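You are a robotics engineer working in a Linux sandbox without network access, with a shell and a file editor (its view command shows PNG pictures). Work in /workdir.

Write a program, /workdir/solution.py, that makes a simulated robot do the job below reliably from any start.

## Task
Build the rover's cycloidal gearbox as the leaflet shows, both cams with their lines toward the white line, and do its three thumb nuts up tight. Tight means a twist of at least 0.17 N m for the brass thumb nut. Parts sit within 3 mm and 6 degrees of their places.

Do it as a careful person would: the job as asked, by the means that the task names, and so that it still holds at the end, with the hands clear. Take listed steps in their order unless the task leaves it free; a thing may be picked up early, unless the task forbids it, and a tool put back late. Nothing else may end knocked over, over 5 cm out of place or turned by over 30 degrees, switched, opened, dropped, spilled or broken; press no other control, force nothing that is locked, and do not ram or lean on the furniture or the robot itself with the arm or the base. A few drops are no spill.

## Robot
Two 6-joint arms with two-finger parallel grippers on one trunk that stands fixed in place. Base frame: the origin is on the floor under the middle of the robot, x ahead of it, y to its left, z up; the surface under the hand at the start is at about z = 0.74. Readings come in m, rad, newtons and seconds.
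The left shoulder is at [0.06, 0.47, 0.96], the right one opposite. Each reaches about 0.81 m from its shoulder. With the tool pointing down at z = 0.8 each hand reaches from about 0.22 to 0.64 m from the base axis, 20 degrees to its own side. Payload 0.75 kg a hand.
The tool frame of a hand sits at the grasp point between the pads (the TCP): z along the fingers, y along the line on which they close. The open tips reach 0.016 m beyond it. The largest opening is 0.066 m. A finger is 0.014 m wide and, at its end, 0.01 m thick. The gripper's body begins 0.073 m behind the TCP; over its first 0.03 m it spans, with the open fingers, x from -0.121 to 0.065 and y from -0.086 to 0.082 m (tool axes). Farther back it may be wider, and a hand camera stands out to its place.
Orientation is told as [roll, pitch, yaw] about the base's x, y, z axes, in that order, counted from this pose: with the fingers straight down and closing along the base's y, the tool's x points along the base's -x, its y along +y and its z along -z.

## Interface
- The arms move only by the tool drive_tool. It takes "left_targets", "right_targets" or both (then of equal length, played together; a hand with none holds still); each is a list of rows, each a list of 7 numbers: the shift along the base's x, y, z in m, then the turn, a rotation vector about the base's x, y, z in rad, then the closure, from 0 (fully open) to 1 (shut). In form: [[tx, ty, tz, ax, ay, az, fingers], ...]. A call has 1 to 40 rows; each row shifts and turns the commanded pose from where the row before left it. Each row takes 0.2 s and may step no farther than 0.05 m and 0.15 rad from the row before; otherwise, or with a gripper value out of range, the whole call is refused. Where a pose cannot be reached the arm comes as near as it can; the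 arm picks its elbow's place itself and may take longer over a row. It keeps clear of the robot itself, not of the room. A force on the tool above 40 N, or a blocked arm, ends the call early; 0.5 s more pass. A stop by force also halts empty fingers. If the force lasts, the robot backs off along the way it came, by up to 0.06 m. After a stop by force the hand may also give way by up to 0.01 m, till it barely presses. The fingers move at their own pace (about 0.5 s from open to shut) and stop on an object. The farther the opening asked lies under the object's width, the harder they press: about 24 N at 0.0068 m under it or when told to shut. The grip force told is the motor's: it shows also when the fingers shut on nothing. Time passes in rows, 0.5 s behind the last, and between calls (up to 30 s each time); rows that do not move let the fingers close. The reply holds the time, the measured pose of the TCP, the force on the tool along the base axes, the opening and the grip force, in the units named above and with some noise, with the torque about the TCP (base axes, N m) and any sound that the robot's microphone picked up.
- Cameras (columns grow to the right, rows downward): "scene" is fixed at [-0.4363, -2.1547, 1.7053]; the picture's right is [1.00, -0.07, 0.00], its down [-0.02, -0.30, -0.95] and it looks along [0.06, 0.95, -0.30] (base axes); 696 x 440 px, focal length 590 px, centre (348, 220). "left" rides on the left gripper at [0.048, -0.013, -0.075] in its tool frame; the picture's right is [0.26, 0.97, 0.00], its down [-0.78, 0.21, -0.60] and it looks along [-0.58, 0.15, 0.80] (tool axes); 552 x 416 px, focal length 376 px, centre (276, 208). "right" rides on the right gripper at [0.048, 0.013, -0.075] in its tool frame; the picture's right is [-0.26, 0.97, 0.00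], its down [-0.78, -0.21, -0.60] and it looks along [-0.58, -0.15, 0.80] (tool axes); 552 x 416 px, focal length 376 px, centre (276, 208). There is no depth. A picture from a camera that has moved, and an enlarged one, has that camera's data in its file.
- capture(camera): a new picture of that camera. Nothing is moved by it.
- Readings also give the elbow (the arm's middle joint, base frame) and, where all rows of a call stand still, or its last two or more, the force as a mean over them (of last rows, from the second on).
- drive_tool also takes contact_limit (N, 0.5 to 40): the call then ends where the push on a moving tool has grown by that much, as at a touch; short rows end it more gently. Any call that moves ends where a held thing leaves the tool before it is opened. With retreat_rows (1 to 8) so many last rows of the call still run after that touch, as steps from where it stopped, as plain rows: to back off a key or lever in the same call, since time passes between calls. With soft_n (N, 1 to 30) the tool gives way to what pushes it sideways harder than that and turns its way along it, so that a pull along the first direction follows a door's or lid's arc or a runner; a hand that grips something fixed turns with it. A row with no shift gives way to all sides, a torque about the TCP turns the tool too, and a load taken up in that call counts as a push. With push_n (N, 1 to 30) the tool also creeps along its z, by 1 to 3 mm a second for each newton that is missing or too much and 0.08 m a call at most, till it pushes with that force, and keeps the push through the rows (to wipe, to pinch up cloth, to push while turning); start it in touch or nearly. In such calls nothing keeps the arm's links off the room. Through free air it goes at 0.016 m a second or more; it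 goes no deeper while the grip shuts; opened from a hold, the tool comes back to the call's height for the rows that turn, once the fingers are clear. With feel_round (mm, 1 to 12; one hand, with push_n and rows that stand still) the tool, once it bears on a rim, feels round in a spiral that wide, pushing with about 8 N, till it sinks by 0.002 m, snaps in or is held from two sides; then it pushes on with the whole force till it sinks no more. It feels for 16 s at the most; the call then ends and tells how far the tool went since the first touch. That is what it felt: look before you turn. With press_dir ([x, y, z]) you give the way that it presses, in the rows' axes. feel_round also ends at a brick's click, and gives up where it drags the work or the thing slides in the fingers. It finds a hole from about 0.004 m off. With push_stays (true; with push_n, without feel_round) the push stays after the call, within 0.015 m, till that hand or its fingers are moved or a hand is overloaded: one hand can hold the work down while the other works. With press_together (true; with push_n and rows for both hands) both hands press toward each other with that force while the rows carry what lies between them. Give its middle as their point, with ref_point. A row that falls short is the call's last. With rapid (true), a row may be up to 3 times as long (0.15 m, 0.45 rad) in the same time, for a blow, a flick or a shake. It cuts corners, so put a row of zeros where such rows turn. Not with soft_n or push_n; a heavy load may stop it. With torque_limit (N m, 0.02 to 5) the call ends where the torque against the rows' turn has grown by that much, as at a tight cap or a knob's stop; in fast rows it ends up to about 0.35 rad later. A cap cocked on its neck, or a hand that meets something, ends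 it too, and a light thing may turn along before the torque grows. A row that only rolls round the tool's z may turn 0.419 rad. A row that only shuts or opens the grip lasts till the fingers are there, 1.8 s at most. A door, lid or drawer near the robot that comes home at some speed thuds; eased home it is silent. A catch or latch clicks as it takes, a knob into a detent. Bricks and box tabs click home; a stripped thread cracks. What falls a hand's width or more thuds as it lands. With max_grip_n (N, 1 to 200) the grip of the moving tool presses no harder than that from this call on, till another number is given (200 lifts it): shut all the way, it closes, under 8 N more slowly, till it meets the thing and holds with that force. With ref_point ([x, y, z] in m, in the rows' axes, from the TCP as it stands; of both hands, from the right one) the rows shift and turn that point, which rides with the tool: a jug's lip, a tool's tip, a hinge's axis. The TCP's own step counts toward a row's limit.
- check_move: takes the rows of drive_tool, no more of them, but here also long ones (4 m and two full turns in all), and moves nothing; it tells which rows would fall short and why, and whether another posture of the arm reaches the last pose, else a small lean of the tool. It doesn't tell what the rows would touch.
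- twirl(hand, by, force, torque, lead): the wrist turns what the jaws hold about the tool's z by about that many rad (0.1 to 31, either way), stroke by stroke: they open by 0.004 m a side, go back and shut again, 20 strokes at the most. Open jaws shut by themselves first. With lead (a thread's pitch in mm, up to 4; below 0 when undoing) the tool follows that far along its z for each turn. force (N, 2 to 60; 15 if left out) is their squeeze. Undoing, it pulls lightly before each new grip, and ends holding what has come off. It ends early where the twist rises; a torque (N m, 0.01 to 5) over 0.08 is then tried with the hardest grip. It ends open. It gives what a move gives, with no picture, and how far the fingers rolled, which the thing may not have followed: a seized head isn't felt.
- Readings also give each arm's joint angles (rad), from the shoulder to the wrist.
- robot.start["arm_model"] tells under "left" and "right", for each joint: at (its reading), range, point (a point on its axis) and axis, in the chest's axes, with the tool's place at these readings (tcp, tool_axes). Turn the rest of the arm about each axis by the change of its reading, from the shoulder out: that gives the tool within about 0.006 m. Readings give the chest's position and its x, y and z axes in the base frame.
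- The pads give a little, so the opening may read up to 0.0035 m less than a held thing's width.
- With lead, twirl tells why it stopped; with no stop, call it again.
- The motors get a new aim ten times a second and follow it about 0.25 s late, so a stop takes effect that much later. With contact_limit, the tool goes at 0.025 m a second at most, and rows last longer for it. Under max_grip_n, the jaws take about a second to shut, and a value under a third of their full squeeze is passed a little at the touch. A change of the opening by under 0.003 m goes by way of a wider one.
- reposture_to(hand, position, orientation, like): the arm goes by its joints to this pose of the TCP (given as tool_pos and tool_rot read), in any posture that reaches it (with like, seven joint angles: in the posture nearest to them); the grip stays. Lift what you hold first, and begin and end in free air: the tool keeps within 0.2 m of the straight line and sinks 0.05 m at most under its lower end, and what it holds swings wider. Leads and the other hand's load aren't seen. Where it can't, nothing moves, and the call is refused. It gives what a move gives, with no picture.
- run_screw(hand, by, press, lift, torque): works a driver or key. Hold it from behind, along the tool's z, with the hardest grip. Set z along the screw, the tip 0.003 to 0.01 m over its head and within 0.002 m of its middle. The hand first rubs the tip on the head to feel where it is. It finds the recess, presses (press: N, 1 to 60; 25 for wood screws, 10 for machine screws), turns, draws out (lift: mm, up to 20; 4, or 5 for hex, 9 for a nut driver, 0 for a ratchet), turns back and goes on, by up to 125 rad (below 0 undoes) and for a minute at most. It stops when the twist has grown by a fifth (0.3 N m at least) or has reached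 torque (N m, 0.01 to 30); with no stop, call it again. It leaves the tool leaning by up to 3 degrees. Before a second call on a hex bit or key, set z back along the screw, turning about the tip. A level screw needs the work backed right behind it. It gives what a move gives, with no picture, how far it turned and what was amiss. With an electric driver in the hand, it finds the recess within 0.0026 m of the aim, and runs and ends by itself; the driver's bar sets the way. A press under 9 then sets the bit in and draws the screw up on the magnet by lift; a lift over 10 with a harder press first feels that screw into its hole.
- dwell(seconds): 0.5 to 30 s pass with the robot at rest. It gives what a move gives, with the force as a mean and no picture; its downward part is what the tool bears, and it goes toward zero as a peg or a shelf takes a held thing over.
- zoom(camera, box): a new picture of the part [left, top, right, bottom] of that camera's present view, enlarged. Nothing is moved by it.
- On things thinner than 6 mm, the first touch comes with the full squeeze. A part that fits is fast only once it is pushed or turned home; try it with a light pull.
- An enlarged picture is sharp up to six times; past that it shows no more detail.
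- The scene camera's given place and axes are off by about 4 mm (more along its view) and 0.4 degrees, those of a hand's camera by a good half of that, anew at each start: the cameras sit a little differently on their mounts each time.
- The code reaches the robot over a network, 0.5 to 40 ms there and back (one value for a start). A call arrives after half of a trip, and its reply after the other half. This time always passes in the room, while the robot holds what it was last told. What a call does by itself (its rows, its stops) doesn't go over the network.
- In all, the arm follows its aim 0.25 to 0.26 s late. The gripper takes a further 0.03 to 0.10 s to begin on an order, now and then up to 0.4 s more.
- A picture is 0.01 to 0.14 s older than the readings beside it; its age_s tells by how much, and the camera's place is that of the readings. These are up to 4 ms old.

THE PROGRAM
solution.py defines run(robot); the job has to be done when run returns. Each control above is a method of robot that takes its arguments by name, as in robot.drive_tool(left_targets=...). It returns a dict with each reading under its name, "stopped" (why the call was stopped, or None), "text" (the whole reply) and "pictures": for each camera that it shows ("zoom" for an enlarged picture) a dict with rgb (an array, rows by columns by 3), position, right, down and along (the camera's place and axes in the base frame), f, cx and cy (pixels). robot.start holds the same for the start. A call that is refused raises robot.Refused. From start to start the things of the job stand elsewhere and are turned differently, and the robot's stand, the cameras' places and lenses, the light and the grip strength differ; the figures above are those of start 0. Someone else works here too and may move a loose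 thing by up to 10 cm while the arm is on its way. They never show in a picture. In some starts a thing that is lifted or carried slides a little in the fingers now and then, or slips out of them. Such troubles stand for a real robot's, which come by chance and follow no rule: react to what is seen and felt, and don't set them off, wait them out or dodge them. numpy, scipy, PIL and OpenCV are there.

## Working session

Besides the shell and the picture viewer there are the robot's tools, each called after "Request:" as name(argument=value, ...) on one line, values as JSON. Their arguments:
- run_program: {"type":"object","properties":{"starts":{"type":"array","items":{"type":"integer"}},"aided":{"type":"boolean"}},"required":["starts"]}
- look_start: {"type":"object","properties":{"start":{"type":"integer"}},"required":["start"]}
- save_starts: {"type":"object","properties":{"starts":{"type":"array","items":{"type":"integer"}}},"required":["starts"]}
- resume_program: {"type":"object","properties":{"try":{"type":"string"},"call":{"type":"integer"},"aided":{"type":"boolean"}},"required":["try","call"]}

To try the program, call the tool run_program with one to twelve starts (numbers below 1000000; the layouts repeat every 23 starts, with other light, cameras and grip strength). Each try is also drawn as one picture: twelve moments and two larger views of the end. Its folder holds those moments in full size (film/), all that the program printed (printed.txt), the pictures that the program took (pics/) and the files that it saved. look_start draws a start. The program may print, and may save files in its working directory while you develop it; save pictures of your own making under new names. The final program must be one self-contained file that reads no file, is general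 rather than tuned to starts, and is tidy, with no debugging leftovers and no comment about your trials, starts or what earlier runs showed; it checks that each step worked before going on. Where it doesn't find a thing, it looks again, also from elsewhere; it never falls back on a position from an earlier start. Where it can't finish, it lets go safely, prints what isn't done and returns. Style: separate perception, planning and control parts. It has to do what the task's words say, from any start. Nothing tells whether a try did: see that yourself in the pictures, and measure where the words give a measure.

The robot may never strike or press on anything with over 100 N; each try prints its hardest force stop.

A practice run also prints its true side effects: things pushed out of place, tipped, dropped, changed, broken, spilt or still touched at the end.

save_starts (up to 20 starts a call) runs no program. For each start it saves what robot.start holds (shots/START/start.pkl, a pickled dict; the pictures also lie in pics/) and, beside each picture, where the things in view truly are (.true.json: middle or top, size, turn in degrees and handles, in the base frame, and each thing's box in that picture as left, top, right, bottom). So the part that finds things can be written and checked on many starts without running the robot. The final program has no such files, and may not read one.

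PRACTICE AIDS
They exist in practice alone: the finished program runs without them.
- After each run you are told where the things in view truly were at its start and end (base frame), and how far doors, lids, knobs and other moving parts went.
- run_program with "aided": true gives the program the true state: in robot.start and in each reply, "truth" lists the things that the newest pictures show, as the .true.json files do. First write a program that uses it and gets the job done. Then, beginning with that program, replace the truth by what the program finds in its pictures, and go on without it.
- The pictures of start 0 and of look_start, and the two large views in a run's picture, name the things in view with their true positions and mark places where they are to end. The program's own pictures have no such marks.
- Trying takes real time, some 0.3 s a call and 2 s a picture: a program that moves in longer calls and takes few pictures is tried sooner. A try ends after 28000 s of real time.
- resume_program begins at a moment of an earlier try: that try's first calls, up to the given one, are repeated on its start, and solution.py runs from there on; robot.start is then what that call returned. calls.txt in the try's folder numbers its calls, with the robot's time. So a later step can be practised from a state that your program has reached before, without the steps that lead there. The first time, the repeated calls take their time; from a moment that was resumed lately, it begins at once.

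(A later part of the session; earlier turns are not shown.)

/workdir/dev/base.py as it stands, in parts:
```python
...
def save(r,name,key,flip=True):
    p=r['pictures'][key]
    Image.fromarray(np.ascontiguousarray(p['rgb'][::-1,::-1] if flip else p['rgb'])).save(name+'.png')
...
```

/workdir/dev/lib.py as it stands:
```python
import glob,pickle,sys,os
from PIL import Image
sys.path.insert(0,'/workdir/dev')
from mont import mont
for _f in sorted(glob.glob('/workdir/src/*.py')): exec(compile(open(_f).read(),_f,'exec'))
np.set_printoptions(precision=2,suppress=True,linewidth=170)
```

```bash
cd /workdir; cat dev/ns.py; cat dev/ver2.py; cat dev/lastpics.py; grep -c . runs/055_start182/notes.txt; grep -n -i "roller" runs/055_start182/notes.txt | head -60
```

```text
import sys,glob,re
for d in sorted(glob.glob(f'/workdir/runs/{sys.argv[1]}_start*'),key=lambda d:int(d.split('start')[1])):
    G=[]
    for l in open(d+'/notes.txt'):
        w=l.replace('[',' ').replace(']',' ').split()
        if len(w)<2: continue
        if w[1]=='MOVE' and w[2]=='turning': G.append(dict(h=w[3][0]+w[5]+':'+w[7],op=[],tw=[],z=[],t=0,p=''))
        elif w[1]=='MOVE' and G: G.append(None)
        elif G and G[-1]:
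            g=G[-1]
            if w[1]=='op': g['op'].append(float(w[2]))
            if w[1]=='tw': g['tw'].append(float(w[2]))
            if w[1]=='INSPECT': g['z'].append(float(w[8]))
            if w[1]=='stroke': g['t']=float(w[-1])
            if w[1]=='PRINT' and w[2]!='end': g['p']+=' '.join(w[4:])[-40:]
    for g in G:
        if g and g['op']:
            f=sorted(g['op'])[len(g['op'])//2]
            print(d.split('start')[1],g['h'],'n%d t%.1f z%s f%d'%(len(g['op']),g['t'],','.join('%.1f'%z for z in g['z'][:1]+g['z'][-2:]),f*100),' '.join('%d'%round((t-f)*100) for t in g['tw'][-14:]),g['p'])
"""ver2.py RUN START x y: the cams' lines in the last pictures that show them; the discs anchor the housing's fit"""
from lib import *
import json
run,start=sys.argv[1:3];H=pose_of((float(sys.argv[3]),float(sys.argv[4]),PLATE_Z),yaw=-90*DEG)
d=f'/workdir/runs/{run}_start{start}'
fs=sorted(glob.glob(d+'/pics/*.png'),key=lambda f:int(f.split('/')[-1].split('_')[0]))[3:]
S={k:next(s.pose for s in SEATS if s.kind is k) for k in (GOLD_CAM,RED_CAM,ORANGE_DISC,BLUE_DISC)}
def rect(p,cam,z,half,n):
    x,y=np.meshgrid(np.linspace(-half,half,n),np.linspace(half,-half,n))
    px=p.project(apply(inverse(cam)@H,np.dstack([x,y,np.full_like(x,z)]))).astype(np.float32)
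    return cv2.remap(p.rgb,px[...,0],px[...,1],cv2.INTER_CUBIC)
cand={ORANGE_DISC:[],BLUE_DISC:[]}
for f in fs[40:]:
    j=json.load(open(f[:-3]+'json'))
    cam=pose_of(np.array(j['position'])*1000,rot(rotvec(np.c_[j['right'],j['down'],j['along']])));c=apply(inverse(cam),H[:3,3])
    if length(c)>230 or abs(c[0]/c[2])>0.7 or abs(c[1]/c[2])>0.6: continue
    p=Picture({**j,'rgb':np.array(Image.open(f).convert('RGB'))});r=rect(p,cam,12,40,60).astype(float)+8
    blue=(r[...,2]>1.5*r[...,0]).mean();orange=((r[...,0]>2.3*r[...,2])&(r[...,1]>1.25*r[...,2])).mean();green=((r[...,1]>1.4*r[...,0])&(r[...,1]>1.15*r[...,2])).mean()
    if green>0.1 and cand[BLUE_DISC]: break
    if blue>0.1: cand[BLUE_DISC].append((f,j,cam))
    elif orange>0.1 and not cand[BLUE_DISC]: cand[ORANGE_DISC].append((f,j,cam))
out=[]
for disc,kind in CAM_IN.items():
    res=[]
    for f,j,cam in cand[disc][::-1]:
        p=Picture({**j,'rgb':np.array(Image.open(f).convert('RGB'))});v=(p,cam);D=H@S[disc]
        s=max((search_shape(disc.shape,shifted(D,(cam[:3,3]-D[:3,3])*k),v,26,about_z(np.arange(-3,4)*2.5*DEG),level=False) for k in(-0.1,0,0.1)),key=lambda e:e[1])[0]
        df=fit_shape(disc.shape,s,[v],spread(15,15,4*DEG,4*DEG),widths=(5,4,3,2,1.3,1))
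        if df.score<0.6: continue
        cam=D@inverse(df.pose)@cam;v=(p,cam)
        hf=fit_shape(HOUSING,H,[v],spread(1,1,1*DEG,2*DEG),[(disc.shape,D)],widths=(5,4,3,2,1.3,1));hy=difference(hf.pose,H)[5]
        seat=H@S[kind];cf=fit_cam(kind,seat,v,[(disc.shape,D)])
        col=np.median(colours_on(v,seat,kind.face_points)[0],0)
        ok=(col[0]>1.6*col[1] and col[0]>35) if kind is RED_CAM else (col[1]>1.2*col[2] and 1.7*col[1]>col[0]>0.95*col[1])
        if cf.score>0.68 and cf.count>60 and ok and hf.score>0.3 and abs(hy)<4*DEG:
            res.append((f.split('/')[-1].split('_')[0],cf.score,(difference(cf.pose,seat)[5]-hy)/DEG,rect(p,H@pose_of(yaw=-hy)@inverse(H)@cam,seat[2,3]-PLATE_Z+8,14,200)))
        if len(res)==3: break
    print(start,kind.name,' '.join('%s:%.1f'%(r[0],r[2]) for r in res[::-1]),flush=True)
    im=np.zeros((200,200,3),np.uint8)
    if res:
        im=(255*(res[0][3]/255)**0.6).astype(np.uint8)
        for a,b in((0,15),(175,199)): cv2.line(im,(a,100),(b,100),(0,255,255),1)
    cv2.putText(im,start,(3,14),0,0.5,(255,255,0));out.append(im)
Image.fromarray(np.vstack(out)).save(f'/workdir/pics/ver_{start}.png')
import sys,glob
import numpy as np
from PIL import Image,ImageDraw
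run=sys.argv[1];back=int(sys.argv[2]) if len(sys.argv)>2 else 1
ims=[]
for d in sorted(glob.glob(f'/workdir/runs/{run}_start*'),key=lambda d:int(d.split('start')[1])):
    fs=sorted(glob.glob(d+'/pics/*.png'),key=lambda f:int(f.split('/')[-1].split('_')[0]))
    im=Image.open(fs[-back]).convert('RGB');im=Image.fromarray((255*(np.array(im)/255)**0.7).astype(np.uint8)).resize((460,347));ImageDraw.Draw(im).text((5,5),d.split('_')[-1],fill=(255,255,0));ims.append(np.array(im))
while len(ims)%4: ims.append(ims[0]*0)
Image.fromarray(np.vstack([np.hstack(ims[i:i+4]) for i in range(0,len(ims),4)])).save('/workdir/pics/a.png')
480
61:152  locate roller 0.92 258 [0.53 0.15 0.02] -18.8 
325:387 MOVE roller left tilt 24 cost 3.48 w 16.00 seat [588. 213.] t=694
326:391  locate roller 0.96 376 [-0.63 -0.56 -0.01] 0.7 
327:393  locate roller 0.94 366 [-0.02 -0.    0.01] -2.2 
339:405  INSPECT roller 0.93 331 [-0.1  -0.29  0.08] [-0.23 -0.05 -0.61]
341:405 MOVE roller left tilt -20 cost 2.97 w 16.00 seat [505. 340.] t=833
342:408  locate roller 0.85 374 [-0.58 -0.11  0.01] -0.4 
343:408  locate roller 0.94 367 [-1.18 -0.89 -0.02] -3.1 
344:410  locate roller 0.94 366 [ 0.11 -0.18  0.01] 0.5 
357:423  INSPECT roller 0.93 307 [ 0.06 -0.07  0.62] [ 0.17  0.07 -2.17]
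359:423 MOVE roller left tilt 12 cost 1.95 w 16.00 seat [543. 363.] t=863
360:426  locate roller 0.91 375 [ 0.25 -0.59  0.02] 2.2 
361:429  locate roller 0.92 375 [-0.03  0.18 -0.04] 5.3 
373:442  INSPECT roller 0.93 375 [-0.19  0.07  0.15] [-0.   -0.11  1.35]
375:442 MOVE roller left tilt 24 cost 3.11 w 16.00 seat [441. 168.] t=894
377:445  locate roller 0.92 370 [-0.16 -0.21 -0.03] -3.0 
378:447  locate roller 0.95 363 [0.09 0.12 0.03] 0.5 
390:459  INSPECT roller 0.92 331 [-0.04  0.19  0.19] [-0.07 -0.18  2.  ]
392:459 MOVE roller left tilt 12 cost 1.75 w 16.00 seat [422. 260.] t=921
393:462  locate roller 0.91 375 [ 0.7   0.09 -0.01] -4.9 
394:464  locate roller 0.90 374 [-0.27  0.1  -0.01] 12.0 
406:476  INSPECT roller 0.91 375 [0.14 0.24 0.04] [-0.03 -0.04  2.79]
408:476 MOVE roller left tilt 30 cost 3.95 w 16.00 seat [378. 143.] t=946
409:479  locate roller 0.93 360 [-0.28 -0.49 -0.05] 1.7 
410:482  locate roller 0.94 349 [-0.13 -0.17 -0.09] 1.0 
423:495  INSPECT roller 0.91 292 [ 0.1   0.25 -0.21] [-0.15  0.12  1.98]
425:495 MOVE roller left tilt 18 cost 2.51 w 16.00 seat [346. 239.] t=979
426:498  locate roller 0.85 375 [-0.37 -0.49  0.02] -1.3 
427:500  locate roller 0.94 374 [ 0.1   0.52 -0.03] 1.5 
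433:507  locate roller 0.91 375 [ 0.15  0.15 -0.01] -0.7 
439:513  locate roller 0.92 375 [-0.29 -0.42 -0.02] 0.2 
451:525  INSPECT roller 0.93 341 [-0.61  0.37  0.58] [-0.26 -0.09  4.82]
```

```bash
cd /workdir; cat src/00_head.py src/10_geometry.py src/50_arm.py
```

```text
"""Builds the cycloidal gearbox with two soft-jointed arms and their hand cameras.

Lengths are in mm and angles in rad, except at the robot's interface. A pose is a 4 x 4 matrix.
The file has five parts: geometry, shapes, perception, planning and control.
"""
import itertools
from dataclasses import dataclass

import cv2
import numpy as np
from scipy import ndimage

cv2.setNumThreads(1)

TABLE_Z = 740.0
UP = np.array([0.0, 0.0, 1.0])
TURN = 2 * np.pi
DEG = np.pi / 180


class Trouble(Exception):
    """A step did not work out; its text says what was seen or felt."""


class Stopped(Trouble):
    """The robot ended a move early."""


# ======================================================================================
# Geometry
# ======================================================================================

def rot(vector):
    return cv2.Rodrigues(np.asarray(vector, float))[0]


def rotvec(matrix):
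    return cv2.Rodrigues(np.ascontiguousarray(matrix[:3, :3]))[0].ravel()


def pose_of(position=(0, 0, 0), matrix=None, yaw=0.0):
    pose = np.eye(4)
    pose[:3, :3] = rot(UP * yaw) if matrix is None else matrix
    pose[:3, 3] = position
    return pose


def inverse(pose):
    return pose_of(-pose[:3, :3].T @ pose[:3, 3], pose[:3, :3].T)


def apply(pose, points):
    return np.asarray(points, float) @ pose[:3, :3].T + pose[:3, 3]


def nudged(pose, step):
    """The pose shifted by step[:3] and turned about its own origin by step[3:], in the outer axes."""
    return pose_of(pose[:3, 3] + step[:3], rot(step[3:]) @ pose[:3, :3])


def shifted(pose, shift):
    return pose_of(pose[:3, 3] + shift, pose[:3, :3])


def difference(pose, start):
    """The step that nudges start into pose."""
    return np.r_[pose[:3, 3] - start[:3, 3], rotvec(pose[:3, :3] @ start[:3, :3].T)]


def yaw_of(pose):
    return np.arctan2(pose[1, 0] - pose[0, 1], pose[0, 0] + pose[1, 1])


def lean_of(pose):
    return np.arccos(np.clip(pose[2, 2], -1, 1))


def wrap(angle, period=TURN):
    return (angle + period / 2) % period - period / 2


def polar(radius, angle):
    return np.stack([radius * np.cos(angle), radius * np.sin(angle)], -1)


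def length(vector):
    return np.sqrt(dot(vector, vector))


def dot(a, b):
    return np.einsum("...i,...i", a, b)


# ======================================================================================
# Control: one arm
# ======================================================================================

FRICTION_BAND = np.array([5.0, 12.5, 10.0, 3.0, 3.5, 7.0]) / 1000
JOINT_STIFFNESS = np.array([43.0, 265, 227, 10, 37, 20]) * 1000
TRUSTED_ROWS = 60


def closure_for(opening):
    return float(np.clip(1 - opening / MAX_OPENING, 0, 1))


class Arm:
    """Moves one soft arm. It keeps track of the command and makes up for sag and joint friction.

    Rows only shift the command, and it creeps off; so it is set outright every so many rows and after each stop."""

    def __init__(self, robot, side):
        self.robot, self.side, start = robot, side, robot.start
        chest = pose_of(np.array(start["chest position"]) * 1000, rot(rotvec(np.array(start["chest axes"], float).T)))
        self.linkage = Linkage(start["arm_model"][side], chest)
        self.offsets, self.closure = np.zeros(6), 0.0
        self.band, self.droop = FRICTION_BAND.copy(), np.zeros(6)
        self.read(start)
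        self.command, self.trusted = self.joints.copy(), 0
        given = start["pictures"][side]
        camera = pose_of(np.array(given["position"]) * 1000, rot(rotvec(np.c_[given["right"], given["down"], given["along"]])))
        self.given_mount = self.mount = inverse(self.tool()) @ camera

    def read(self, reply):
        roll, pitch, yaw = reply[f"{self.side}_tool_rot"]
        turn = rot([0, 0, yaw]) @ rot([0, pitch, 0]) @ rot([roll, 0, 0]) @ FINGERS_DOWN
        angles = np.array(reply[f"{self.side}_joint angles"])[MOVING_JOINTS]
        joints = self.linkage.solve(pose_of(np.array(reply[f"{self.side}_tool_pos"]) * 1000, turn), angles)
        self.joints = angles if joints is None else joints
        self.opening = reply[f"{self.side}_gripper_width"] * 1000
        self.reply = reply

    def tool(self):
        """Where the tool truly is, as far as calibration tells."""
        return self.linkage.forward(self.joints + self.offsets)[0]

    def strain(self, poses, reach=MAX_STRETCH):
        return self.linkage.strain(poses, reach, self.offsets)

    def look(self):
        """A view: a new picture and the camera's pose. It follows a move, which leaves fresh readings."""
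        picture = Picture(self.robot.capture(camera=self.side)["pictures"][self.side])
        picture.mask_fingers(self.opening, self.mount, 3)
        return picture, self.tool() @ self.mount

    def receive(self, reply):
        self.read(reply)
        if reply["stopped"] or "out of reach" in reply["text"]:
            self.command, self.trusted = self.neutral(self.joints + self.offsets), 0
            raise Stopped(f"the {self.side} arm ended a move early: {reply['stopped'] or 'it fell short of a pose'}")

    def reposture(self, command):
        """Sets the command outright to these joint angles."""
        pose = self.linkage.forward(command)[0]
        turn = pose[:3, :3] @ FINGERS_DOWN
        angles = [np.arctan2(turn[2, 1], turn[2, 2]), -np.arcsin(turn[2, 0]), np.arctan2(turn[1, 0], turn[0, 0])]
        try:
            reply = self.robot.reposture_to(hand=self.side, position=(pose[:3, 3] / 1000).tolist(),
                                            orientation=[float(a) for a in angles], like=np.insert(command, 2, 0).tolist())
        except self.robot.Refused:
            return
        self.command, self.trusted = command, TRUSTED_ROWS
        self.receive(reply)

    def play(self, commands, **options):
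        """Sends joint commands, one a row where the step allows it."""
        if self.trusted <= 0:
            self.reposture(self.command)
        commands = np.clip(commands, *(self.linkage.limits + (0.001, -0.001)).T)
        poses = [self.linkage.forward(joints)[0] for joints in [self.command, *commands]]
        rows = []
        for step in (difference(b, a) for a, b in zip(poses, poses[1:])):
            count = int(max(length(step[:3]) / 49, length(step[3:]) / 0.148)) + 1
            rows += [[*(step[:3] / 1000 / count).tolist(), *(step[3:] / count).tolist(), float(self.closure)]] * count
        self.trusted -= len(rows)
        for first in range(0, len(rows), 40):
            try:
                self.receive(self.robot.drive_tool(**{f"{self.side}_targets": rows[first:first + 40]}, **options))
            except self.robot.Refused as refusal:
                self.command, self.trusted = self.neutral(self.joints + self.offsets), 0
                raise Stopped(f"the {self.side} arm refused a move: {refusal}") from refusal
        self.command = np.array(commands[-1])

    def neutral(self, joints):
        """The command under which the arm rests at these true joint angles."""
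        return joints - self.offsets - self.linkage.sag(joints) - self.droop

    def bend(self, joints, way=-UP):
        """How far the command must lie beyond the joints for each newton that the tool presses this way."""
        return way @ self.linkage.forward(joints)[1][:3] / JOINT_STIFFNESS

    def follow(self, path, push=None, load=0.0, let_up=True, way=-UP):
        """Takes the true joint angles along a path. The command leads by the friction, and lets up at the end.

        With push, the tool then presses this way with so many newtons; with load, it presses down all the time.
        Without either, the path is in free air and teaches the friction."""
        path = np.array([self.joints + self.offsets, *path])
        ways = np.clip(np.diff(path, axis=0) / 4e-4, -1, 1)
        neutral = np.array([self.neutral(joints) + load * self.bend(joints) for joints in path])
        commands = [neutral[0] + ways[0] * self.band, *(neutral[1:] + ways * self.band)]
        if push:
            commands += [commands[-1] + push * share * self.bend(path[-1], way) for share in np.linspace(0, 1, 2 + int(push / 2))[1:]]
        self.play(commands + [commands[-1]] * 2 + [neutral[-1]] * let_up)
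        if push is None and not load:
            miss = np.clip(self.joints + self.offsets - path[-1], -0.01, 0.01) * (abs(ways[-1]) == 1)
            self.droop = np.clip(self.droop + 0.17 * miss, -0.012, 0.012)
            self.band = np.clip(self.band - 0.17 * miss * ways[-1], 0.5 * FRICTION_BAND, 2 * FRICTION_BAND)

    def line(self, pose, start, speed=40.0):
        """Joint angles, one set a row, along the straight line from the start angles to a pose."""
        here, path = self.linkage.forward(start)[0], [start]
        step = difference(pose, here)
        count = int(max(length(step[:3]) / speed, length(step[3:]) / 0.13)) + 1
        for share in np.arange(1, count + 1) / count:
            path.append(self.linkage.solve(nudged(here, step * share), path[-1]))
            if path[-1] is None:
                raise Trouble(f"the {self.side} arm cannot reach along a line")
        return path[1:]

    def arc(self, pose, start):
        """Joint angles along the way that the joints take by themselves to a pose, lifted where it would dip."""
        goal = self.linkage.posture(pose, MAX_STRETCH + 8)
        if goal is None:
            raise Trouble(f"the {self.side} arm cannot reach a pose")
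        probes = [self.linkage.forward(start + (goal - start) * share)[0] for share in np.linspace(0, 1, 7)]
        strides = np.array([difference(b, a) for a, b in zip(probes, probes[1:])])
        count = int(6 * max(length(strides[:, :3]).max() / 44, length(strides[:, 3:]).max() / 0.135)) + 1
        path = []
        for share in np.arange(1, count + 1) / count:
            joints = start + (goal - start) * share
            passing = self.linkage.forward(joints)[0]
            dip = (1 - share) * probes[0][2, 3] + share * pose[2, 3] - passing[2, 3]
            lifted = self.linkage.solve(shifted(passing, UP * dip), joints) if dip > 0.1 else None
            path.append(joints if lifted is None else lifted)
        return path

    def travel(self, pose, before=(), after=()):
        """Goes straight through the poses before, swings over to the pose, and goes straight through those after."""
        path = [self.joints + self.offsets]
        for stop in before:
            path += self.line(stop, path[-1])
        path += self.arc(pose, path[-1])
        for stop in after:
            path += self.line(stop, path[-1], 25)
        self.follow(path[1:-1] + [0.25 * path[-2] + 0.75 * path[-1], path[-1]])

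    def slide(self, pose, speed=10.0, push=None):
        self.follow(self.line(pose, self.joints + self.offsets, speed), push)

    def detour(self, goals, point, still):
        """Joint angles that take a point of the tool through goals while some joints stay still, and the worst lean on the way."""
        free, path, lean = [k for k in range(6) if k not in still], [self.joints + self.offsets], 0.0
        weights = np.array([1, 1, 1, 3, 3, 30])
        for goal in goals:
            joints = path[-1].copy()
            for _ in range(4):
                tool, rates = self.linkage.forward(joints)
                miss = np.r_[apply(goal, point) - apply(tool, point), difference(goal, tool)[3:]]
                rates[:3] += np.cross(rates[3:].T, tool[:3, :3] @ point).T
                joints[free] += np.clip(np.linalg.lstsq(rates[:, free] * weights[:, None], miss * weights, rcond=None)[0], -0.2, 0.2)
            overreaches = ELBOW in free and self.linkage.stretch(tool) > max(MAX_STRETCH + 4, self.linkage.stretch(self.tool()))
            lean = np.inf if overreaches or length(miss[:3]) > 0.5 else max(lean, length(miss[3:]))
            path.append(joints)
        return path[1:], lean

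    def inch(self, goals, point, push=None, way=-UP, give=1.2 * DEG):
        """Takes a point of the tool through nearby goals. The waist and the elbow, whose friction is hard to
        foresee, stay still as long as the wrist can stand in for them without leaning the tool by more than give."""
        detours = [self.detour(goals, point, still) for still in ((WAIST, ELBOW), (ELBOW,), (WAIST,), ())]
        path, lean = min(detours, key=lambda detour: max(detour[1], give))
        if lean > give + 2.8 * DEG:
            raise Trouble(f"the {self.side} arm is at the end of its reach")
        self.follow(path, push, way=way)

    def set_opening(self, opening, squeeze=200):
        """Moves the fingers, with the arm pushing on nothing; they press with so many newtons at most."""
        self.closure = closure_for(opening)
        self.play([self.neutral(self.joints + self.offsets)] * 2, max_grip_n=squeeze)
```

```bash
cd /workdir; grep -n "#" solution.py | grep -v "# ====" | cut -c1-190; grep -n "print(" solution.py | cut -c1-170; grep -n -i "truth\|open(\|pickle\|debug\|TODO\|start [0-9]\|trial" solution.py | cut -c1-160; awk 'length>150' solution.py | wc -l
```

```text
30:# Geometry
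95:# Shapes: what the parts look like and the room that they take
419:    face: float         # the height of the face that it is found by
420:    rings: tuple        # the radii of that face's round edges
421:    tint: tuple         # that face's log red over green, blue over green and green, all over the table's
457:CAM_LINES = {GOLD_CAM: (2.0, 7.6, -1), RED_CAM: (6.2, 7.8, 1)}      # x from, x to, and whether darker or brighter
479:    staged: bool = False    # whether it has been set down once already for a better grip
480:    turned: float = 0.0     # how far the fingers have turned it on its thread
484:# Perception: fitting a shape's edges to pictures
539:    information: np.ndarray     # what the pictures alone tell, as an inverse covariance of a nudge
540:    score: float                # the share of the edges in view that were found
541:    count: int                  # how many edge points were in view
672:# Perception: finding things
1052:# Perception: where the hands and their cameras truly are
1106:# Planning: an arm's reach
1206:# Planning: the room that the hand has
1211:# The gripper's body in the tool frame: x from, x to, half width, z from, z to.
1309:# Planning: which hand takes which part, and how
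1345:    pose: np.ndarray    # the tool's pose in the part's frame
1347:    opening: float      # how far the fingers open on their way down
1348:    tip: float          # the height of the fingertips on the part
1443:    taking: float       # the share of the cost that lies in taking the part
1677:# Control: one arm
1864:# Control: one hand at work
1867:TIGHT = 0.17            # N m
2195:# Control: the job
2430:        print("Not done for sure: the red cam's line is not seen to point straight at the white line.")
2435:            print(f"Not done for sure: a thumb nut is down, but the fingers slip on it before a twist of {TIGHT} N m is felt.")
2453:                print(f"Trying again: {trouble}.")
2476:                print(f"While clearing up: {trouble}.")
2497:        print(f"Stopping: {trouble}. Not done: {', '.join(seat.kind.name for seat in pending)}.")
2501:        print(f"The hands are not clear: {trouble}.")
845:def yaw_trials(kind):
859:    starts = [first.pose @ pose_of(yaw=yaw) for yaw in yaw_trials(kind)] if first.score < 0.9 else []
902:    trials = [turned_about(start, pads, [0, pitch * DEG, 0]) for start in starts for pitch in (0, -4, 4, -9, 9, -15, 15, -22, 22, -30, 30)]
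903:    trials += [start @ pose_of(yaw=yaw) for start in starts for yaw in yaw_trials(kind)[1:]]
904:    found = sorted([(*search_shape(kind.shape, trial, view, 5, level=False), trial) for trial in trials], key=lambda each: -each[1])
905:    fits = [fit_shape(kind.shape, pose, [view], loose, expected=trial) for pose, _, trial in found[:3 + len(starts)]]
917:    starts += [seat @ pose_of(yaw=yaw) for yaw in yaw_trials(kind)[1:]]
1000:    for turns in (all_yaws(kind), leans(10 * DEG, 3), about_z(yaw_trials(kind))):
3
```

Request:
run_program(starts=[22,230,231,232,233,234,235,236,237,238], aided=false)

```text
start 22: the program ran to its end; ended at 2343 s after 1261 calls; force stops 0; side effects: none; picture: runs/056_start22/film.png
truly, at the start (base frame, m): ball bearing middle [0.448, 0.19, 0.744], turned -91.0 degrees; orange lobed disc middle [0.64, 0.058, 0.744], turned -94.0 degrees; red cam middle [0.664, -0.18, 0.744], turned 69.0 degrees; ball bearing middle [0.535, -0.246, 0.744], turned 71.0 degrees; blue lobed disc middle [0.662, -0.347, 0.744], turned -87.0 degrees; white roller middle [0.429, 0.02, 0.751], turned 19.0 degrees; white roller middle [0.344, 0.238, 0.751], turned 61.0 degrees; white roller middle [0.553, 0.146, 0.751], turned 24.0 degrees; white roller middle [0.372, 0.091, 0.751], turned 44.0 degrees; white roller middle [0.547, 0.192, 0.751], turned -119.0 degrees; white roller middle [0.418, 0.252, 0.751], turned -30.0 degrees; output hub middle [0.639, -0.026, 0.763], turned 158.0 degrees; green gearbox cover middle [0.581, -0.522, 0.744], turned -27.0 degrees; brass thumb nut middle [0.38, -0.244, 0.748], turned 134.0 degrees; brass thumb nut middle [0.383, -0.127, 0.748], turned 162.0 degrees; brass thumb nut middle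 [0.371, -0.315, 0.748], turned 107.0 degrees
truly, at the end (base frame, m): white roller middle [0.47, -0.124, 0.807], turned 156.0 degrees; output hub middle [0.5, -0.1, 0.821], turned 28.0 degrees; green gearbox cover middle [0.505, -0.11, 0.822], turned 30.0 degrees; brass thumb nut middle [0.53, -0.048, 0.834], turned 82.0 degrees
Trying again: the output hub is no longer where it was seen.

start 230: the program ran to its end; ended at 2003 s after 1115 calls; force stops 0; side effects: none; picture: runs/056_start230/film.png
truly, at the start (base frame, m): ball bearing middle [0.329, -0.073, 0.744], turned 72.0 degrees; orange lobed disc middle [0.399, 0.292, 0.744], turned 38.0 degrees; red cam middle [0.395, -0.195, 0.744], turned -34.0 degrees; ball bearing middle [0.513, -0.304, 0.744], turned -61.0 degrees; blue lobed disc middle [0.49, -0.219, 0.744], turned 167.0 degrees; white roller middle [0.478, 0.301, 0.751], turned 126.0 degrees; white roller middle [0.567, 0.367, 0.751], turned 75.0 degrees; white roller middle [0.519, 0.246, 0.751], turned -129.0 degrees; white roller middle [0.548, 0.122, 0.751], turned -97.0 degrees; white roller middle [0.648, 0.239, 0.751], turned 3.0 degrees; white roller middle [0.373, 0.076, 0.751], turned -170.0 degrees; output hub middle [0.431, 0.158, 0.763], turned -77.0 degrees; green gearbox cover middle [0.402, -0.416, 0.744], turned 160.0 degrees; brass thumb nut middle [0.607, 0.016, 0.748], turned -168.0 degrees; brass thumb nut middle [0.362, 0.18, 0.748], turned 2.0 degrees; brass thumb nut middle [0.325, -0.122, 0.748], turned -126.0 degrees
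truly, at the end (base frame, m): output hub middle [0.45, -0.05, 0.821], turned -29.0 degrees; green gearbox cover middle [0.455, -0.041, 0.822], turned 150.0 degrees; brass thumb nut middle [0.39, -0.05, 0.834], turned 77.0 degrees; brass thumb nut middle [0.48, 0.002, 0.834], turned -6.0 degrees; brass thumb nut middle [0.48, -0.102, 0.834], turned 138.0 degrees

start 231: the program ran to its end; ended at 2514 s after 1289 calls; force stops 0; side effects: none; picture: runs/056_start231/film.png
truly, at the start (base frame, m): gold cam middle [0.549, -0.134, 0.744], turned 163.0 degrees; orange lobed disc middle [0.321, 0.289, 0.744], turned -61.0 degrees; red cam middle [0.401, 0.188, 0.744], turned 38.0 degrees; ball bearing middle [0.368, -0.289, 0.744], turned 153.0 degrees; blue lobed disc middle [0.489, -0.212, 0.744], turned 93.0 degrees; white roller middle [0.451, 0.128, 0.751], turned -108.0 degrees; white roller middle [0.56, 0.127, 0.751], turned 87.0 degrees; white roller middle [0.644, 0.238, 0.751], turned -99.0 degrees; white roller middle [0.475, 0.312, 0.751], turned 172.0 degrees; white roller middle [0.373, 0.015, 0.751], turned -149.0 degrees; white roller middle [0.44, 0.212, 0.751], turned -47.0 degrees; output hub middle [0.516, 0.239, 0.763], turned -120.0 degrees; green gearbox cover middle [0.55, -0.373, 0.744], turned -162.0 degrees; brass thumb nut middle [0.367, -0.048, 0.748], turned -79.0 degrees; brass thumb nut middle [0.422, 0.283, 0.748], turned -63.0 degrees
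truly, at the end (base frame, m): orange lobed disc middle [0.5, -0.002, 0.8], turned -150.0 degrees; blue lobed disc middle [0.5, 0.002, 0.808], turned 90.0 degrees; white roller middle [0.483, 0.034, 0.807], turned 152.0 degrees; white roller middle [0.5, -0.038, 0.807], turned -161.0 degrees; white roller middle [0.516, 0.035, 0.807], turned 122.0 degrees; white roller middle [0.463, 0.009, 0.807], turned -37.0 degrees; output hub middle [0.499, 0.0, 0.821], turned -150.0 degrees; green gearbox cover middle [0.505, 0.009, 0.822], turned 150.0 degrees; brass thumb nut middle [0.53, -0.052, 0.834], turned -132.0 degrees; brass thumb nut middle [0.53, 0.052, 0.834], turned -74.0 degrees; brass thumb nut middle [0.44, 0.0, 0.834], turned -88.0 degrees
Trying again: the left arm ended a move early: stopped in row 11 (left hand): the held thing left the tool; the commanded pose is now the measured one.
Trying again: the output hub is no longer where it was seen.

start 232: the program ran to its end; ended at 2098 s after 1122 calls; force stops 0; side effects: none; picture: runs/056_start232/film.png
truly, at the start (base frame, m): gold cam middle [0.521, 0.011, 0.744], turned 159.0 degrees; ball bearing middle [0.311, 0.227, 0.744], turned -4.0 degrees; orange lobed disc middle [0.534, 0.255, 0.744], turned 12.0 degrees; red cam middle [0.469, -0.22, 0.744], turned -19.0 degrees; ball bearing middle [0.378, -0.255, 0.744], turned 85.0 degrees; blue lobed disc middle [0.304, -0.284, 0.744], turned -112.0 degrees; white roller middle [0.367, 0.311, 0.751], turned -167.0 degrees; white roller middle [0.435, 0.126, 0.751], turned 0.0 degrees; white roller middle [0.327, 0.167, 0.751], turned 9.0 degrees; white roller middle [0.26, 0.151, 0.751], turned -19.0 degrees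; white roller middle [0.288, -0.142, 0.751], turned 135.0 degrees; white roller middle [0.514, -0.056, 0.751], turned -162.0 degrees; white roller middle [0.522, 0.334, 0.751], turned 3.0 degrees; output hub middle [0.315, 0.073, 0.763], turned -178.0 degrees; green gearbox cover middle [0.498, -0.336, 0.744], turned -99.0 degrees; brass thumb nut middle [0.531, -0.146, 0.748], turned 50.0 degrees
truly, at the end (base frame, m): orange lobed disc middle [0.4, -0.102, 0.8], turned 149.0 degrees; white roller middle [0.37, -0.124, 0.807], turned -32.0 degrees; white roller middle [0.4, -0.138, 0.807], turned 180.0 degrees; output hub middle [0.4, -0.1, 0.821], turned 149.0 degrees; green gearbox cover middle [0.389, -0.1, 0.822], turned -90.0 degrees; brass thumb nut middle [0.43, -0.048, 0.834], turned 5.0 degrees; brass thumb nut middle [0.34, -0.1, 0.834], turned -4.0 degrees; brass thumb nut middle [0.43, -0.152, 0.834], turned -95.0 degrees
Trying again: the ball bearing is no longer where it was seen.

start 233: the program ran to its end; ended at 2472 s after 1317 calls; force stops 0; side effects: none; picture: runs/056_start233/film.png
truly, at the start (base frame, m): gold cam middle [0.406, 0.128, 0.744], turned 10.0 degrees; ball bearing middle [0.575, 0.053, 0.744], turned -144.0 degrees; orange lobed disc middle [0.641, 0.266, 0.744], turned 17.0 degrees; red cam middle [0.492, -0.302, 0.744], turned -90.0 degrees; ball bearing middle [0.349, -0.394, 0.744], turned 139.0 degrees; blue lobed disc middle [0.328, -0.157, 0.744], turned -130.0 degrees; white roller middle [0.669, 0.096, 0.751], turned 40.0 degrees; white roller middle [0.393, 0.172, 0.751], turned 180.0 degrees; white roller middle [0.435, 0.023, 0.751], turned -65.0 degrees; white roller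 middle [0.596, -0.038, 0.751], turned 68.0 degrees; white roller middle [0.446, 0.087, 0.751], turned -63.0 degrees; white roller middle [0.531, 0.167, 0.751], turned 27.0 degrees; white roller middle [0.468, 0.225, 0.751], turned 84.0 degrees; output hub middle [0.342, -0.029, 0.763], turned 32.0 degrees; green gearbox cover middle [0.546, -0.418, 0.744], turned -64.0 degrees; brass thumb nut middle [0.5, -0.211, 0.748], turned -102.0 degrees
truly, at the end (base frame, m): white roller middle [0.47, -0.124, 0.807], turned -87.0 degrees; output hub middle [0.5, -0.1, 0.821], turned -32.0 degrees; green gearbox cover middle [0.488, -0.1, 0.822], turned -90.0 degrees; brass thumb nut middle [0.53, -0.048, 0.834], turned -145.0 degrees; brass thumb nut middle [0.53, -0.152, 0.834], turned -142.0 degrees

start 234: the program ran to its end; ended at 2014 s after 1114 calls; force stops 0; side effects: none; picture: runs/056_start234/film.png
truly, at the start (base frame, m): gold cam middle [0.514, -0.139, 0.744], turned 120.0 degrees; ball bearing middle [0.517, 0.305, 0.744], turned 77.0 degrees; orange lobed disc middle [0.608, 0.346, 0.744], turned -136.0 degrees; red cam middle [0.576, -0.065, 0.744], turned 103.0 degrees; ball bearing middle [0.326, -0.233, 0.744], turned -58.0 degrees; blue lobed disc middle [0.59, -0.155, 0.744], turned -34.0 degrees; white roller middle [0.386, 0.344, 0.751], turned 66.0 degrees; white roller middle [0.367, 0.144, 0.751], turned 104.0 degrees; white roller middle [0.405, 0.146, 0.751], turned -99.0 degrees; white roller middle [0.392, 0.187, 0.751], turned -65.0 degrees; white roller middle [0.65, 0.107, 0.751], turned -21.0 degrees; white roller middle [0.502, 0.175, 0.751], turned 115.0 degrees; white roller middle [0.312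, 0.378, 0.751], turned -18.0 degrees; output hub middle [0.412, 0.452, 0.763], turned 39.0 degrees; green gearbox cover middle [0.488, -0.375, 0.744], turned -36.0 degrees; brass thumb nut middle [0.306, 0.028, 0.748], turned 31.0 degrees
truly, at the end (base frame, m): orange lobed disc middle [0.45, -0.002, 0.8], turned -151.0 degrees; blue lobed disc middle [0.451, 0.002, 0.808], turned 28.0 degrees; white roller middle [0.466, 0.035, 0.807], turned -6.0 degrees; white roller middle [0.42, -0.024, 0.807], turned -43.0 degrees; output hub middle [0.45, 0.0, 0.821], turned -31.0 degrees; green gearbox cover middle [0.439, 0.0, 0.822], turned -91.0 degrees; brass thumb nut middle [0.48, -0.052, 0.834], turned 13.0 degrees; brass thumb nut middle [0.39, 0.0, 0.834], turned -16.0 degrees
Trying again: the thumb nut is no longer where it was seen.

start 235: the program ran to its end; ended at 2055 s after 1124 calls; force stops 0; side effects: none; picture: runs/056_start235/film.png
truly, at the start (base frame, m): gold cam middle [0.507, 0.317, 0.744], turned -7.0 degrees; ball bearing middle [0.319, -0.024, 0.744], turned -19.0 degrees; orange lobed disc middle [0.528, 0.162, 0.744], turned -102.0 degrees; red cam middle [0.512, -0.175, 0.744], turned 24.0 degrees; ball bearing middle [0.381, 0.198, 0.744], turned 167.0 degrees; blue lobed disc middle [0.587, 0.053, 0.744], turned -120.0 degrees; white roller middle [0.439, 0.364, 0.751], turned 36.0 degrees; white roller middle [0.384, 0.343, 0.751], turned 54.0 degrees; white roller middle [0.555, 0.355, 0.751], turned 91.0 degrees; white roller middle [0.352, 0.425, 0.751], turned 160.0 degrees; white roller middle [0.344, 0.143, 0.751], turned 124.0 degrees; white roller middle [0.308, 0.042, 0.751], turned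 147.0 degrees; output hub middle [0.491, 0.259, 0.763], turned 169.0 degrees; green gearbox cover middle [0.388, -0.284, 0.744], turned 126.0 degrees; brass thumb nut middle [0.444, 0.132, 0.748], turned -64.0 degrees; brass thumb nut middle [0.361, -0.128, 0.748], turned 85.0 degrees
truly, at the end (base frame, m): blue lobed disc middle [0.45, 0.002, 0.808], turned 147.0 degrees; white roller middle [0.48, -0.024, 0.807], turned -167.0 degrees; white roller middle [0.487, 0.009, 0.807], turned 60.0 degrees; white roller middle [0.466, 0.034, 0.807], turned 80.0 degrees; white roller middle [0.45, -0.038, 0.807], turned 180.0 degrees; output hub middle [0.449, 0.0, 0.821], turned 148.0 degrees; green gearbox cover middle [0.455, 0.009, 0.822], turned 150.0 degrees; brass thumb nut middle [0.48, 0.052, 0.834], turned -116.0 degrees; brass thumb nut middle [0.48, -0.052, 0.834], turned 84.0 degrees; brass thumb nut middle [0.39, 0.0, 0.834], turned 142.0 degrees
Trying again: the blue disc is no longer where it was seen.

start 236: the program ran to its end; ended at 1881 s after 1039 calls; force stops 0; side effects: none; picture: runs/056_start236/film.png
truly, at the start (base frame, m): ball bearing middle [0.382, 0.226, 0.744], turned 31.0 degrees; orange lobed disc middle [0.236, -0.019, 0.744], turned 8.0 degrees; red cam middle [0.235, -0.152, 0.744], turned -43.0 degrees; ball bearing middle [0.351, 0.173, 0.744], turned -103.0 degrees; blue lobed disc middle [0.479, -0.147, 0.744], turned -53.0 degrees; white roller middle [0.397, 0.274, 0.751], turned 4.0 degrees; white roller middle [0.513, 0.293, 0.751], turned 148.0 degrees; white roller middle [0.387, 0.363, 0.751], turned -27.0 degrees; output hub middle [0.533, 0.044, 0.763], turned -148.0 degrees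; green gearbox cover middle [0.395, -0.323, 0.744], turned -25.0 degrees; brass thumb nut middle [0.278, 0.052, 0.748], turned -142.0 degrees; brass thumb nut middle [0.332, 0.291, 0.748], turned -104.0 degrees; brass thumb nut middle [0.285, -0.091, 0.748], turned -63.0 degrees; gearbox leaflet middle [0.696, -0.005, 0.873], turned -94.0 degrees
truly, at the end (base frame, m): blue lobed disc middle [0.4, 0.003, 0.808], turned -30.0 degrees; white roller middle [0.37, -0.024, 0.807], turned -90.0 degrees; output hub middle [0.4, 0.0, 0.821], turned -150.0 degrees; green gearbox cover middle [0.389, 0.001, 0.822], turned -90.0 degrees; brass thumb nut middle [0.34, 0.0, 0.834], turned 138.0 degrees

start 237: the program ran to its end; ended at 2152 s after 1152 calls; force stops 0; side effects: none; picture: runs/056_start237/film.png
truly, at the start (base frame, m): gold cam middle [0.538, 0.048, 0.744], turned 42.0 degrees; ball bearing middle [0.455, 0.174, 0.744], turned 10.0 degrees; orange lobed disc middle [0.249, 0.114, 0.744], turned -106.0 degrees; red cam middle [0.456, -0.286, 0.744], turned -20.0 degrees; ball bearing middle [0.312, -0.316, 0.744], turned -124.0 degrees; blue lobed disc middle [0.261, -0.166, 0.744], turned 90.0 degrees; white roller middle [0.337, 0.231, 0.751], turned -95.0 degrees; white roller middle [0.291, 0.238, 0.751], turned -32.0 degrees; white roller middle [0.31, 0.294, 0.751], turned 162.0 degrees; white roller middle [0.393, 0.042, 0.751], turned -70.0 degrees; white roller middle [0.434, 0.314, 0.751], turned 150.0 degrees; white roller middle [0.46, 0.038, 0.751], turned -62.0 degrees; white roller middle [0.529, 0.13, 0.751], turned 55.0 degrees; output hub middle [0.541, -0.038, 0.763], turned -91.0 degrees; green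 gearbox cover middle [0.432, -0.457, 0.744], turned -67.0 degrees; brass thumb nut middle [0.327, 0.076, 0.748], turned -170.0 degrees
truly, at the end (base frame, m): ball bearing middle [0.4, -0.098, 0.808], turned 25.0 degrees; orange lobed disc middle [0.4, -0.102, 0.8], turned -30.0 degrees; red cam middle [0.4, -0.097, 0.808], turned -92.0 degrees; blue lobed disc middle [0.401, -0.098, 0.808], turned 32.0 degrees; white roller middle [0.383, -0.066, 0.807], turned -73.0 degrees; white roller middle [0.43, -0.124, 0.807], turned 29.0 degrees; white roller middle [0.37, -0.124, 0.807], turned 151.0 degrees; white roller middle [0.4, -0.138, 0.807], turned -92.0 degrees; white roller middle [0.437, -0.092, 0.807], turned -126.0 degrees; white roller middle [0.417, -0.065, 0.807], turned -26.0 degrees; white roller middle [0.363, -0.091, 0.807], turned 84.0 degrees; output hub middle [0.4, -0.1, 0.821], turned -29.0 degrees; green gearbox cover middle [0.389, -0.101, 0.822], turned -90.0 degrees; brass thumb nut middle [0.34, -0.1, 0.834], turned 138.0 degrees; brass thumb nut middle [0.43, -0.048, 0.834], turned -38.0 degrees; brass thumb nut middle [0.43, -0.152, 0.834], turned 159.0 degrees

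start 238: the program ran to its end; ended at 2101 s after 1131 calls; force stops 0; side effects: none; picture: runs/056_start238/film.png
truly, at the start (base frame, m): gold cam middle [0.32, -0.183, 0.744], turned -106.0 degrees; ball bearing middle [0.356, 0.251, 0.744], turned 107.0 degrees; orange lobed disc middle [0.588, -0.071, 0.744], turned -73.0 degrees; ball bearing middle [0.358, -0.257, 0.744], turned 82.0 degrees; blue lobed disc middle [0.357, -0.364, 0.744], turned 171.0 degrees; white roller middle [0.42, 0.096, 0.751], turned 88.0 degrees; white roller middle [0.411, 0.15, 0.751], turned -10.0 degrees; white roller middle [0.292, 0.266, 0.751], turned 25.0 degrees; white roller middle [0.563, 0.057, 0.751], turned 70.0 degrees; white roller middle [0.404, 0.211, 0.751], turned 165.0 degrees; white roller middle [0.4, 0.313, 0.751], turned -62.0 degrees; output hub middle [0.48, 0.255, 0.763], turned 92.0 degrees; green gearbox cover middle [0.518, -0.406, 0.744], turned -64.0 degrees; brass thumb nut middle [0.399, -0.19, 0.748], turned 15.0 degrees; brass thumb nut middle [0.573, -0.168, 0.748], turned 177.0 degrees; brass thumb nut middle [0.357, 0.075, 0.748], turned 20.0 degrees
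truly, at the end (base frame, m): white roller middle [0.487, -0.041, 0.807], turned 78.0 degrees; output hub middle [0.45, -0.05, 0.821], turned 30.0 degrees; green gearbox cover middle [0.439, -0.05, 0.822], turned -90.0 degrees; brass thumb nut middle [0.48, 0.002, 0.834], turned -34.0 degrees
```

```bash
cd /workdir; cp solution.py dev/solution_056.py; rm -rf dev/src_e; cp -r src dev/src_e; python dev/lastpics.py 056; cd dev; printf '%s\n' "22 500 -100" "230 450 -50" "231 500 0" "232 400 -100" "233 500 -100" "234 450 0" "235 450 0" "236 400 0" "237 400 -100" "238 450 -50" | xargs -P2 -L1 python ver2.py 056 2>&1 | sort -n; python - <<'E'
from PIL import Image
import numpy as np
ims=[np.array(Image.open(f'/workdir/pics/ver_{s}.png')) for s in [22]+list(range(230,239))]
Image.fromarray(np.vstack([np.hstack(ims[:5]),np.hstack(ims[5:])])).resize((1500,1200),Image.LANCZOS).save('/workdir/pics/ver_all.png')
E
ls /workdir/runs/056_start22
```

```text
22 gold cam 234:-1.0 260:-0.2
22 red cam 524:-0.8 561:-1.5 575:-0.7
230 gold cam 212:-1.5
230 red cam 434:0.3 439:0.3 442:3.0
231 gold cam 240:-3.2 242:0.9 245:1.1
231 red cam 444:2.3 494:2.9 507:2.6
232 gold cam 230:-0.7 233:-0.9 245:-0.5
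232 red cam 442:0.1 449:0.2 486:0.3
233 gold cam 230:-2.7 231:-2.6 233:-0.1
233 red cam 549:-0.4 553:-0.0 591:1.2
234 gold cam 202:0.4 232:0.5
234 red cam 451:2.6 455:2.7 458:2.9
235 gold cam 224:0.3 229:-1.4 241:-0.5
235 red cam 453:-2.0 458:6.6 461:1.7
236 gold cam 187:0.6 188:0.6 203:0.1
236 red cam 407:1.6 409:2.2 414:1.7
237 gold cam 221:-1.1
237 red cam 517:-2.5 521:-0.6 527:-0.8
238 gold cam 219:1.5 231:1.0
238 red cam 438:-0.6 444:-0.6 480:-0.3
calls.txt
film
film.png
pics
printed.txt
solution.py
```

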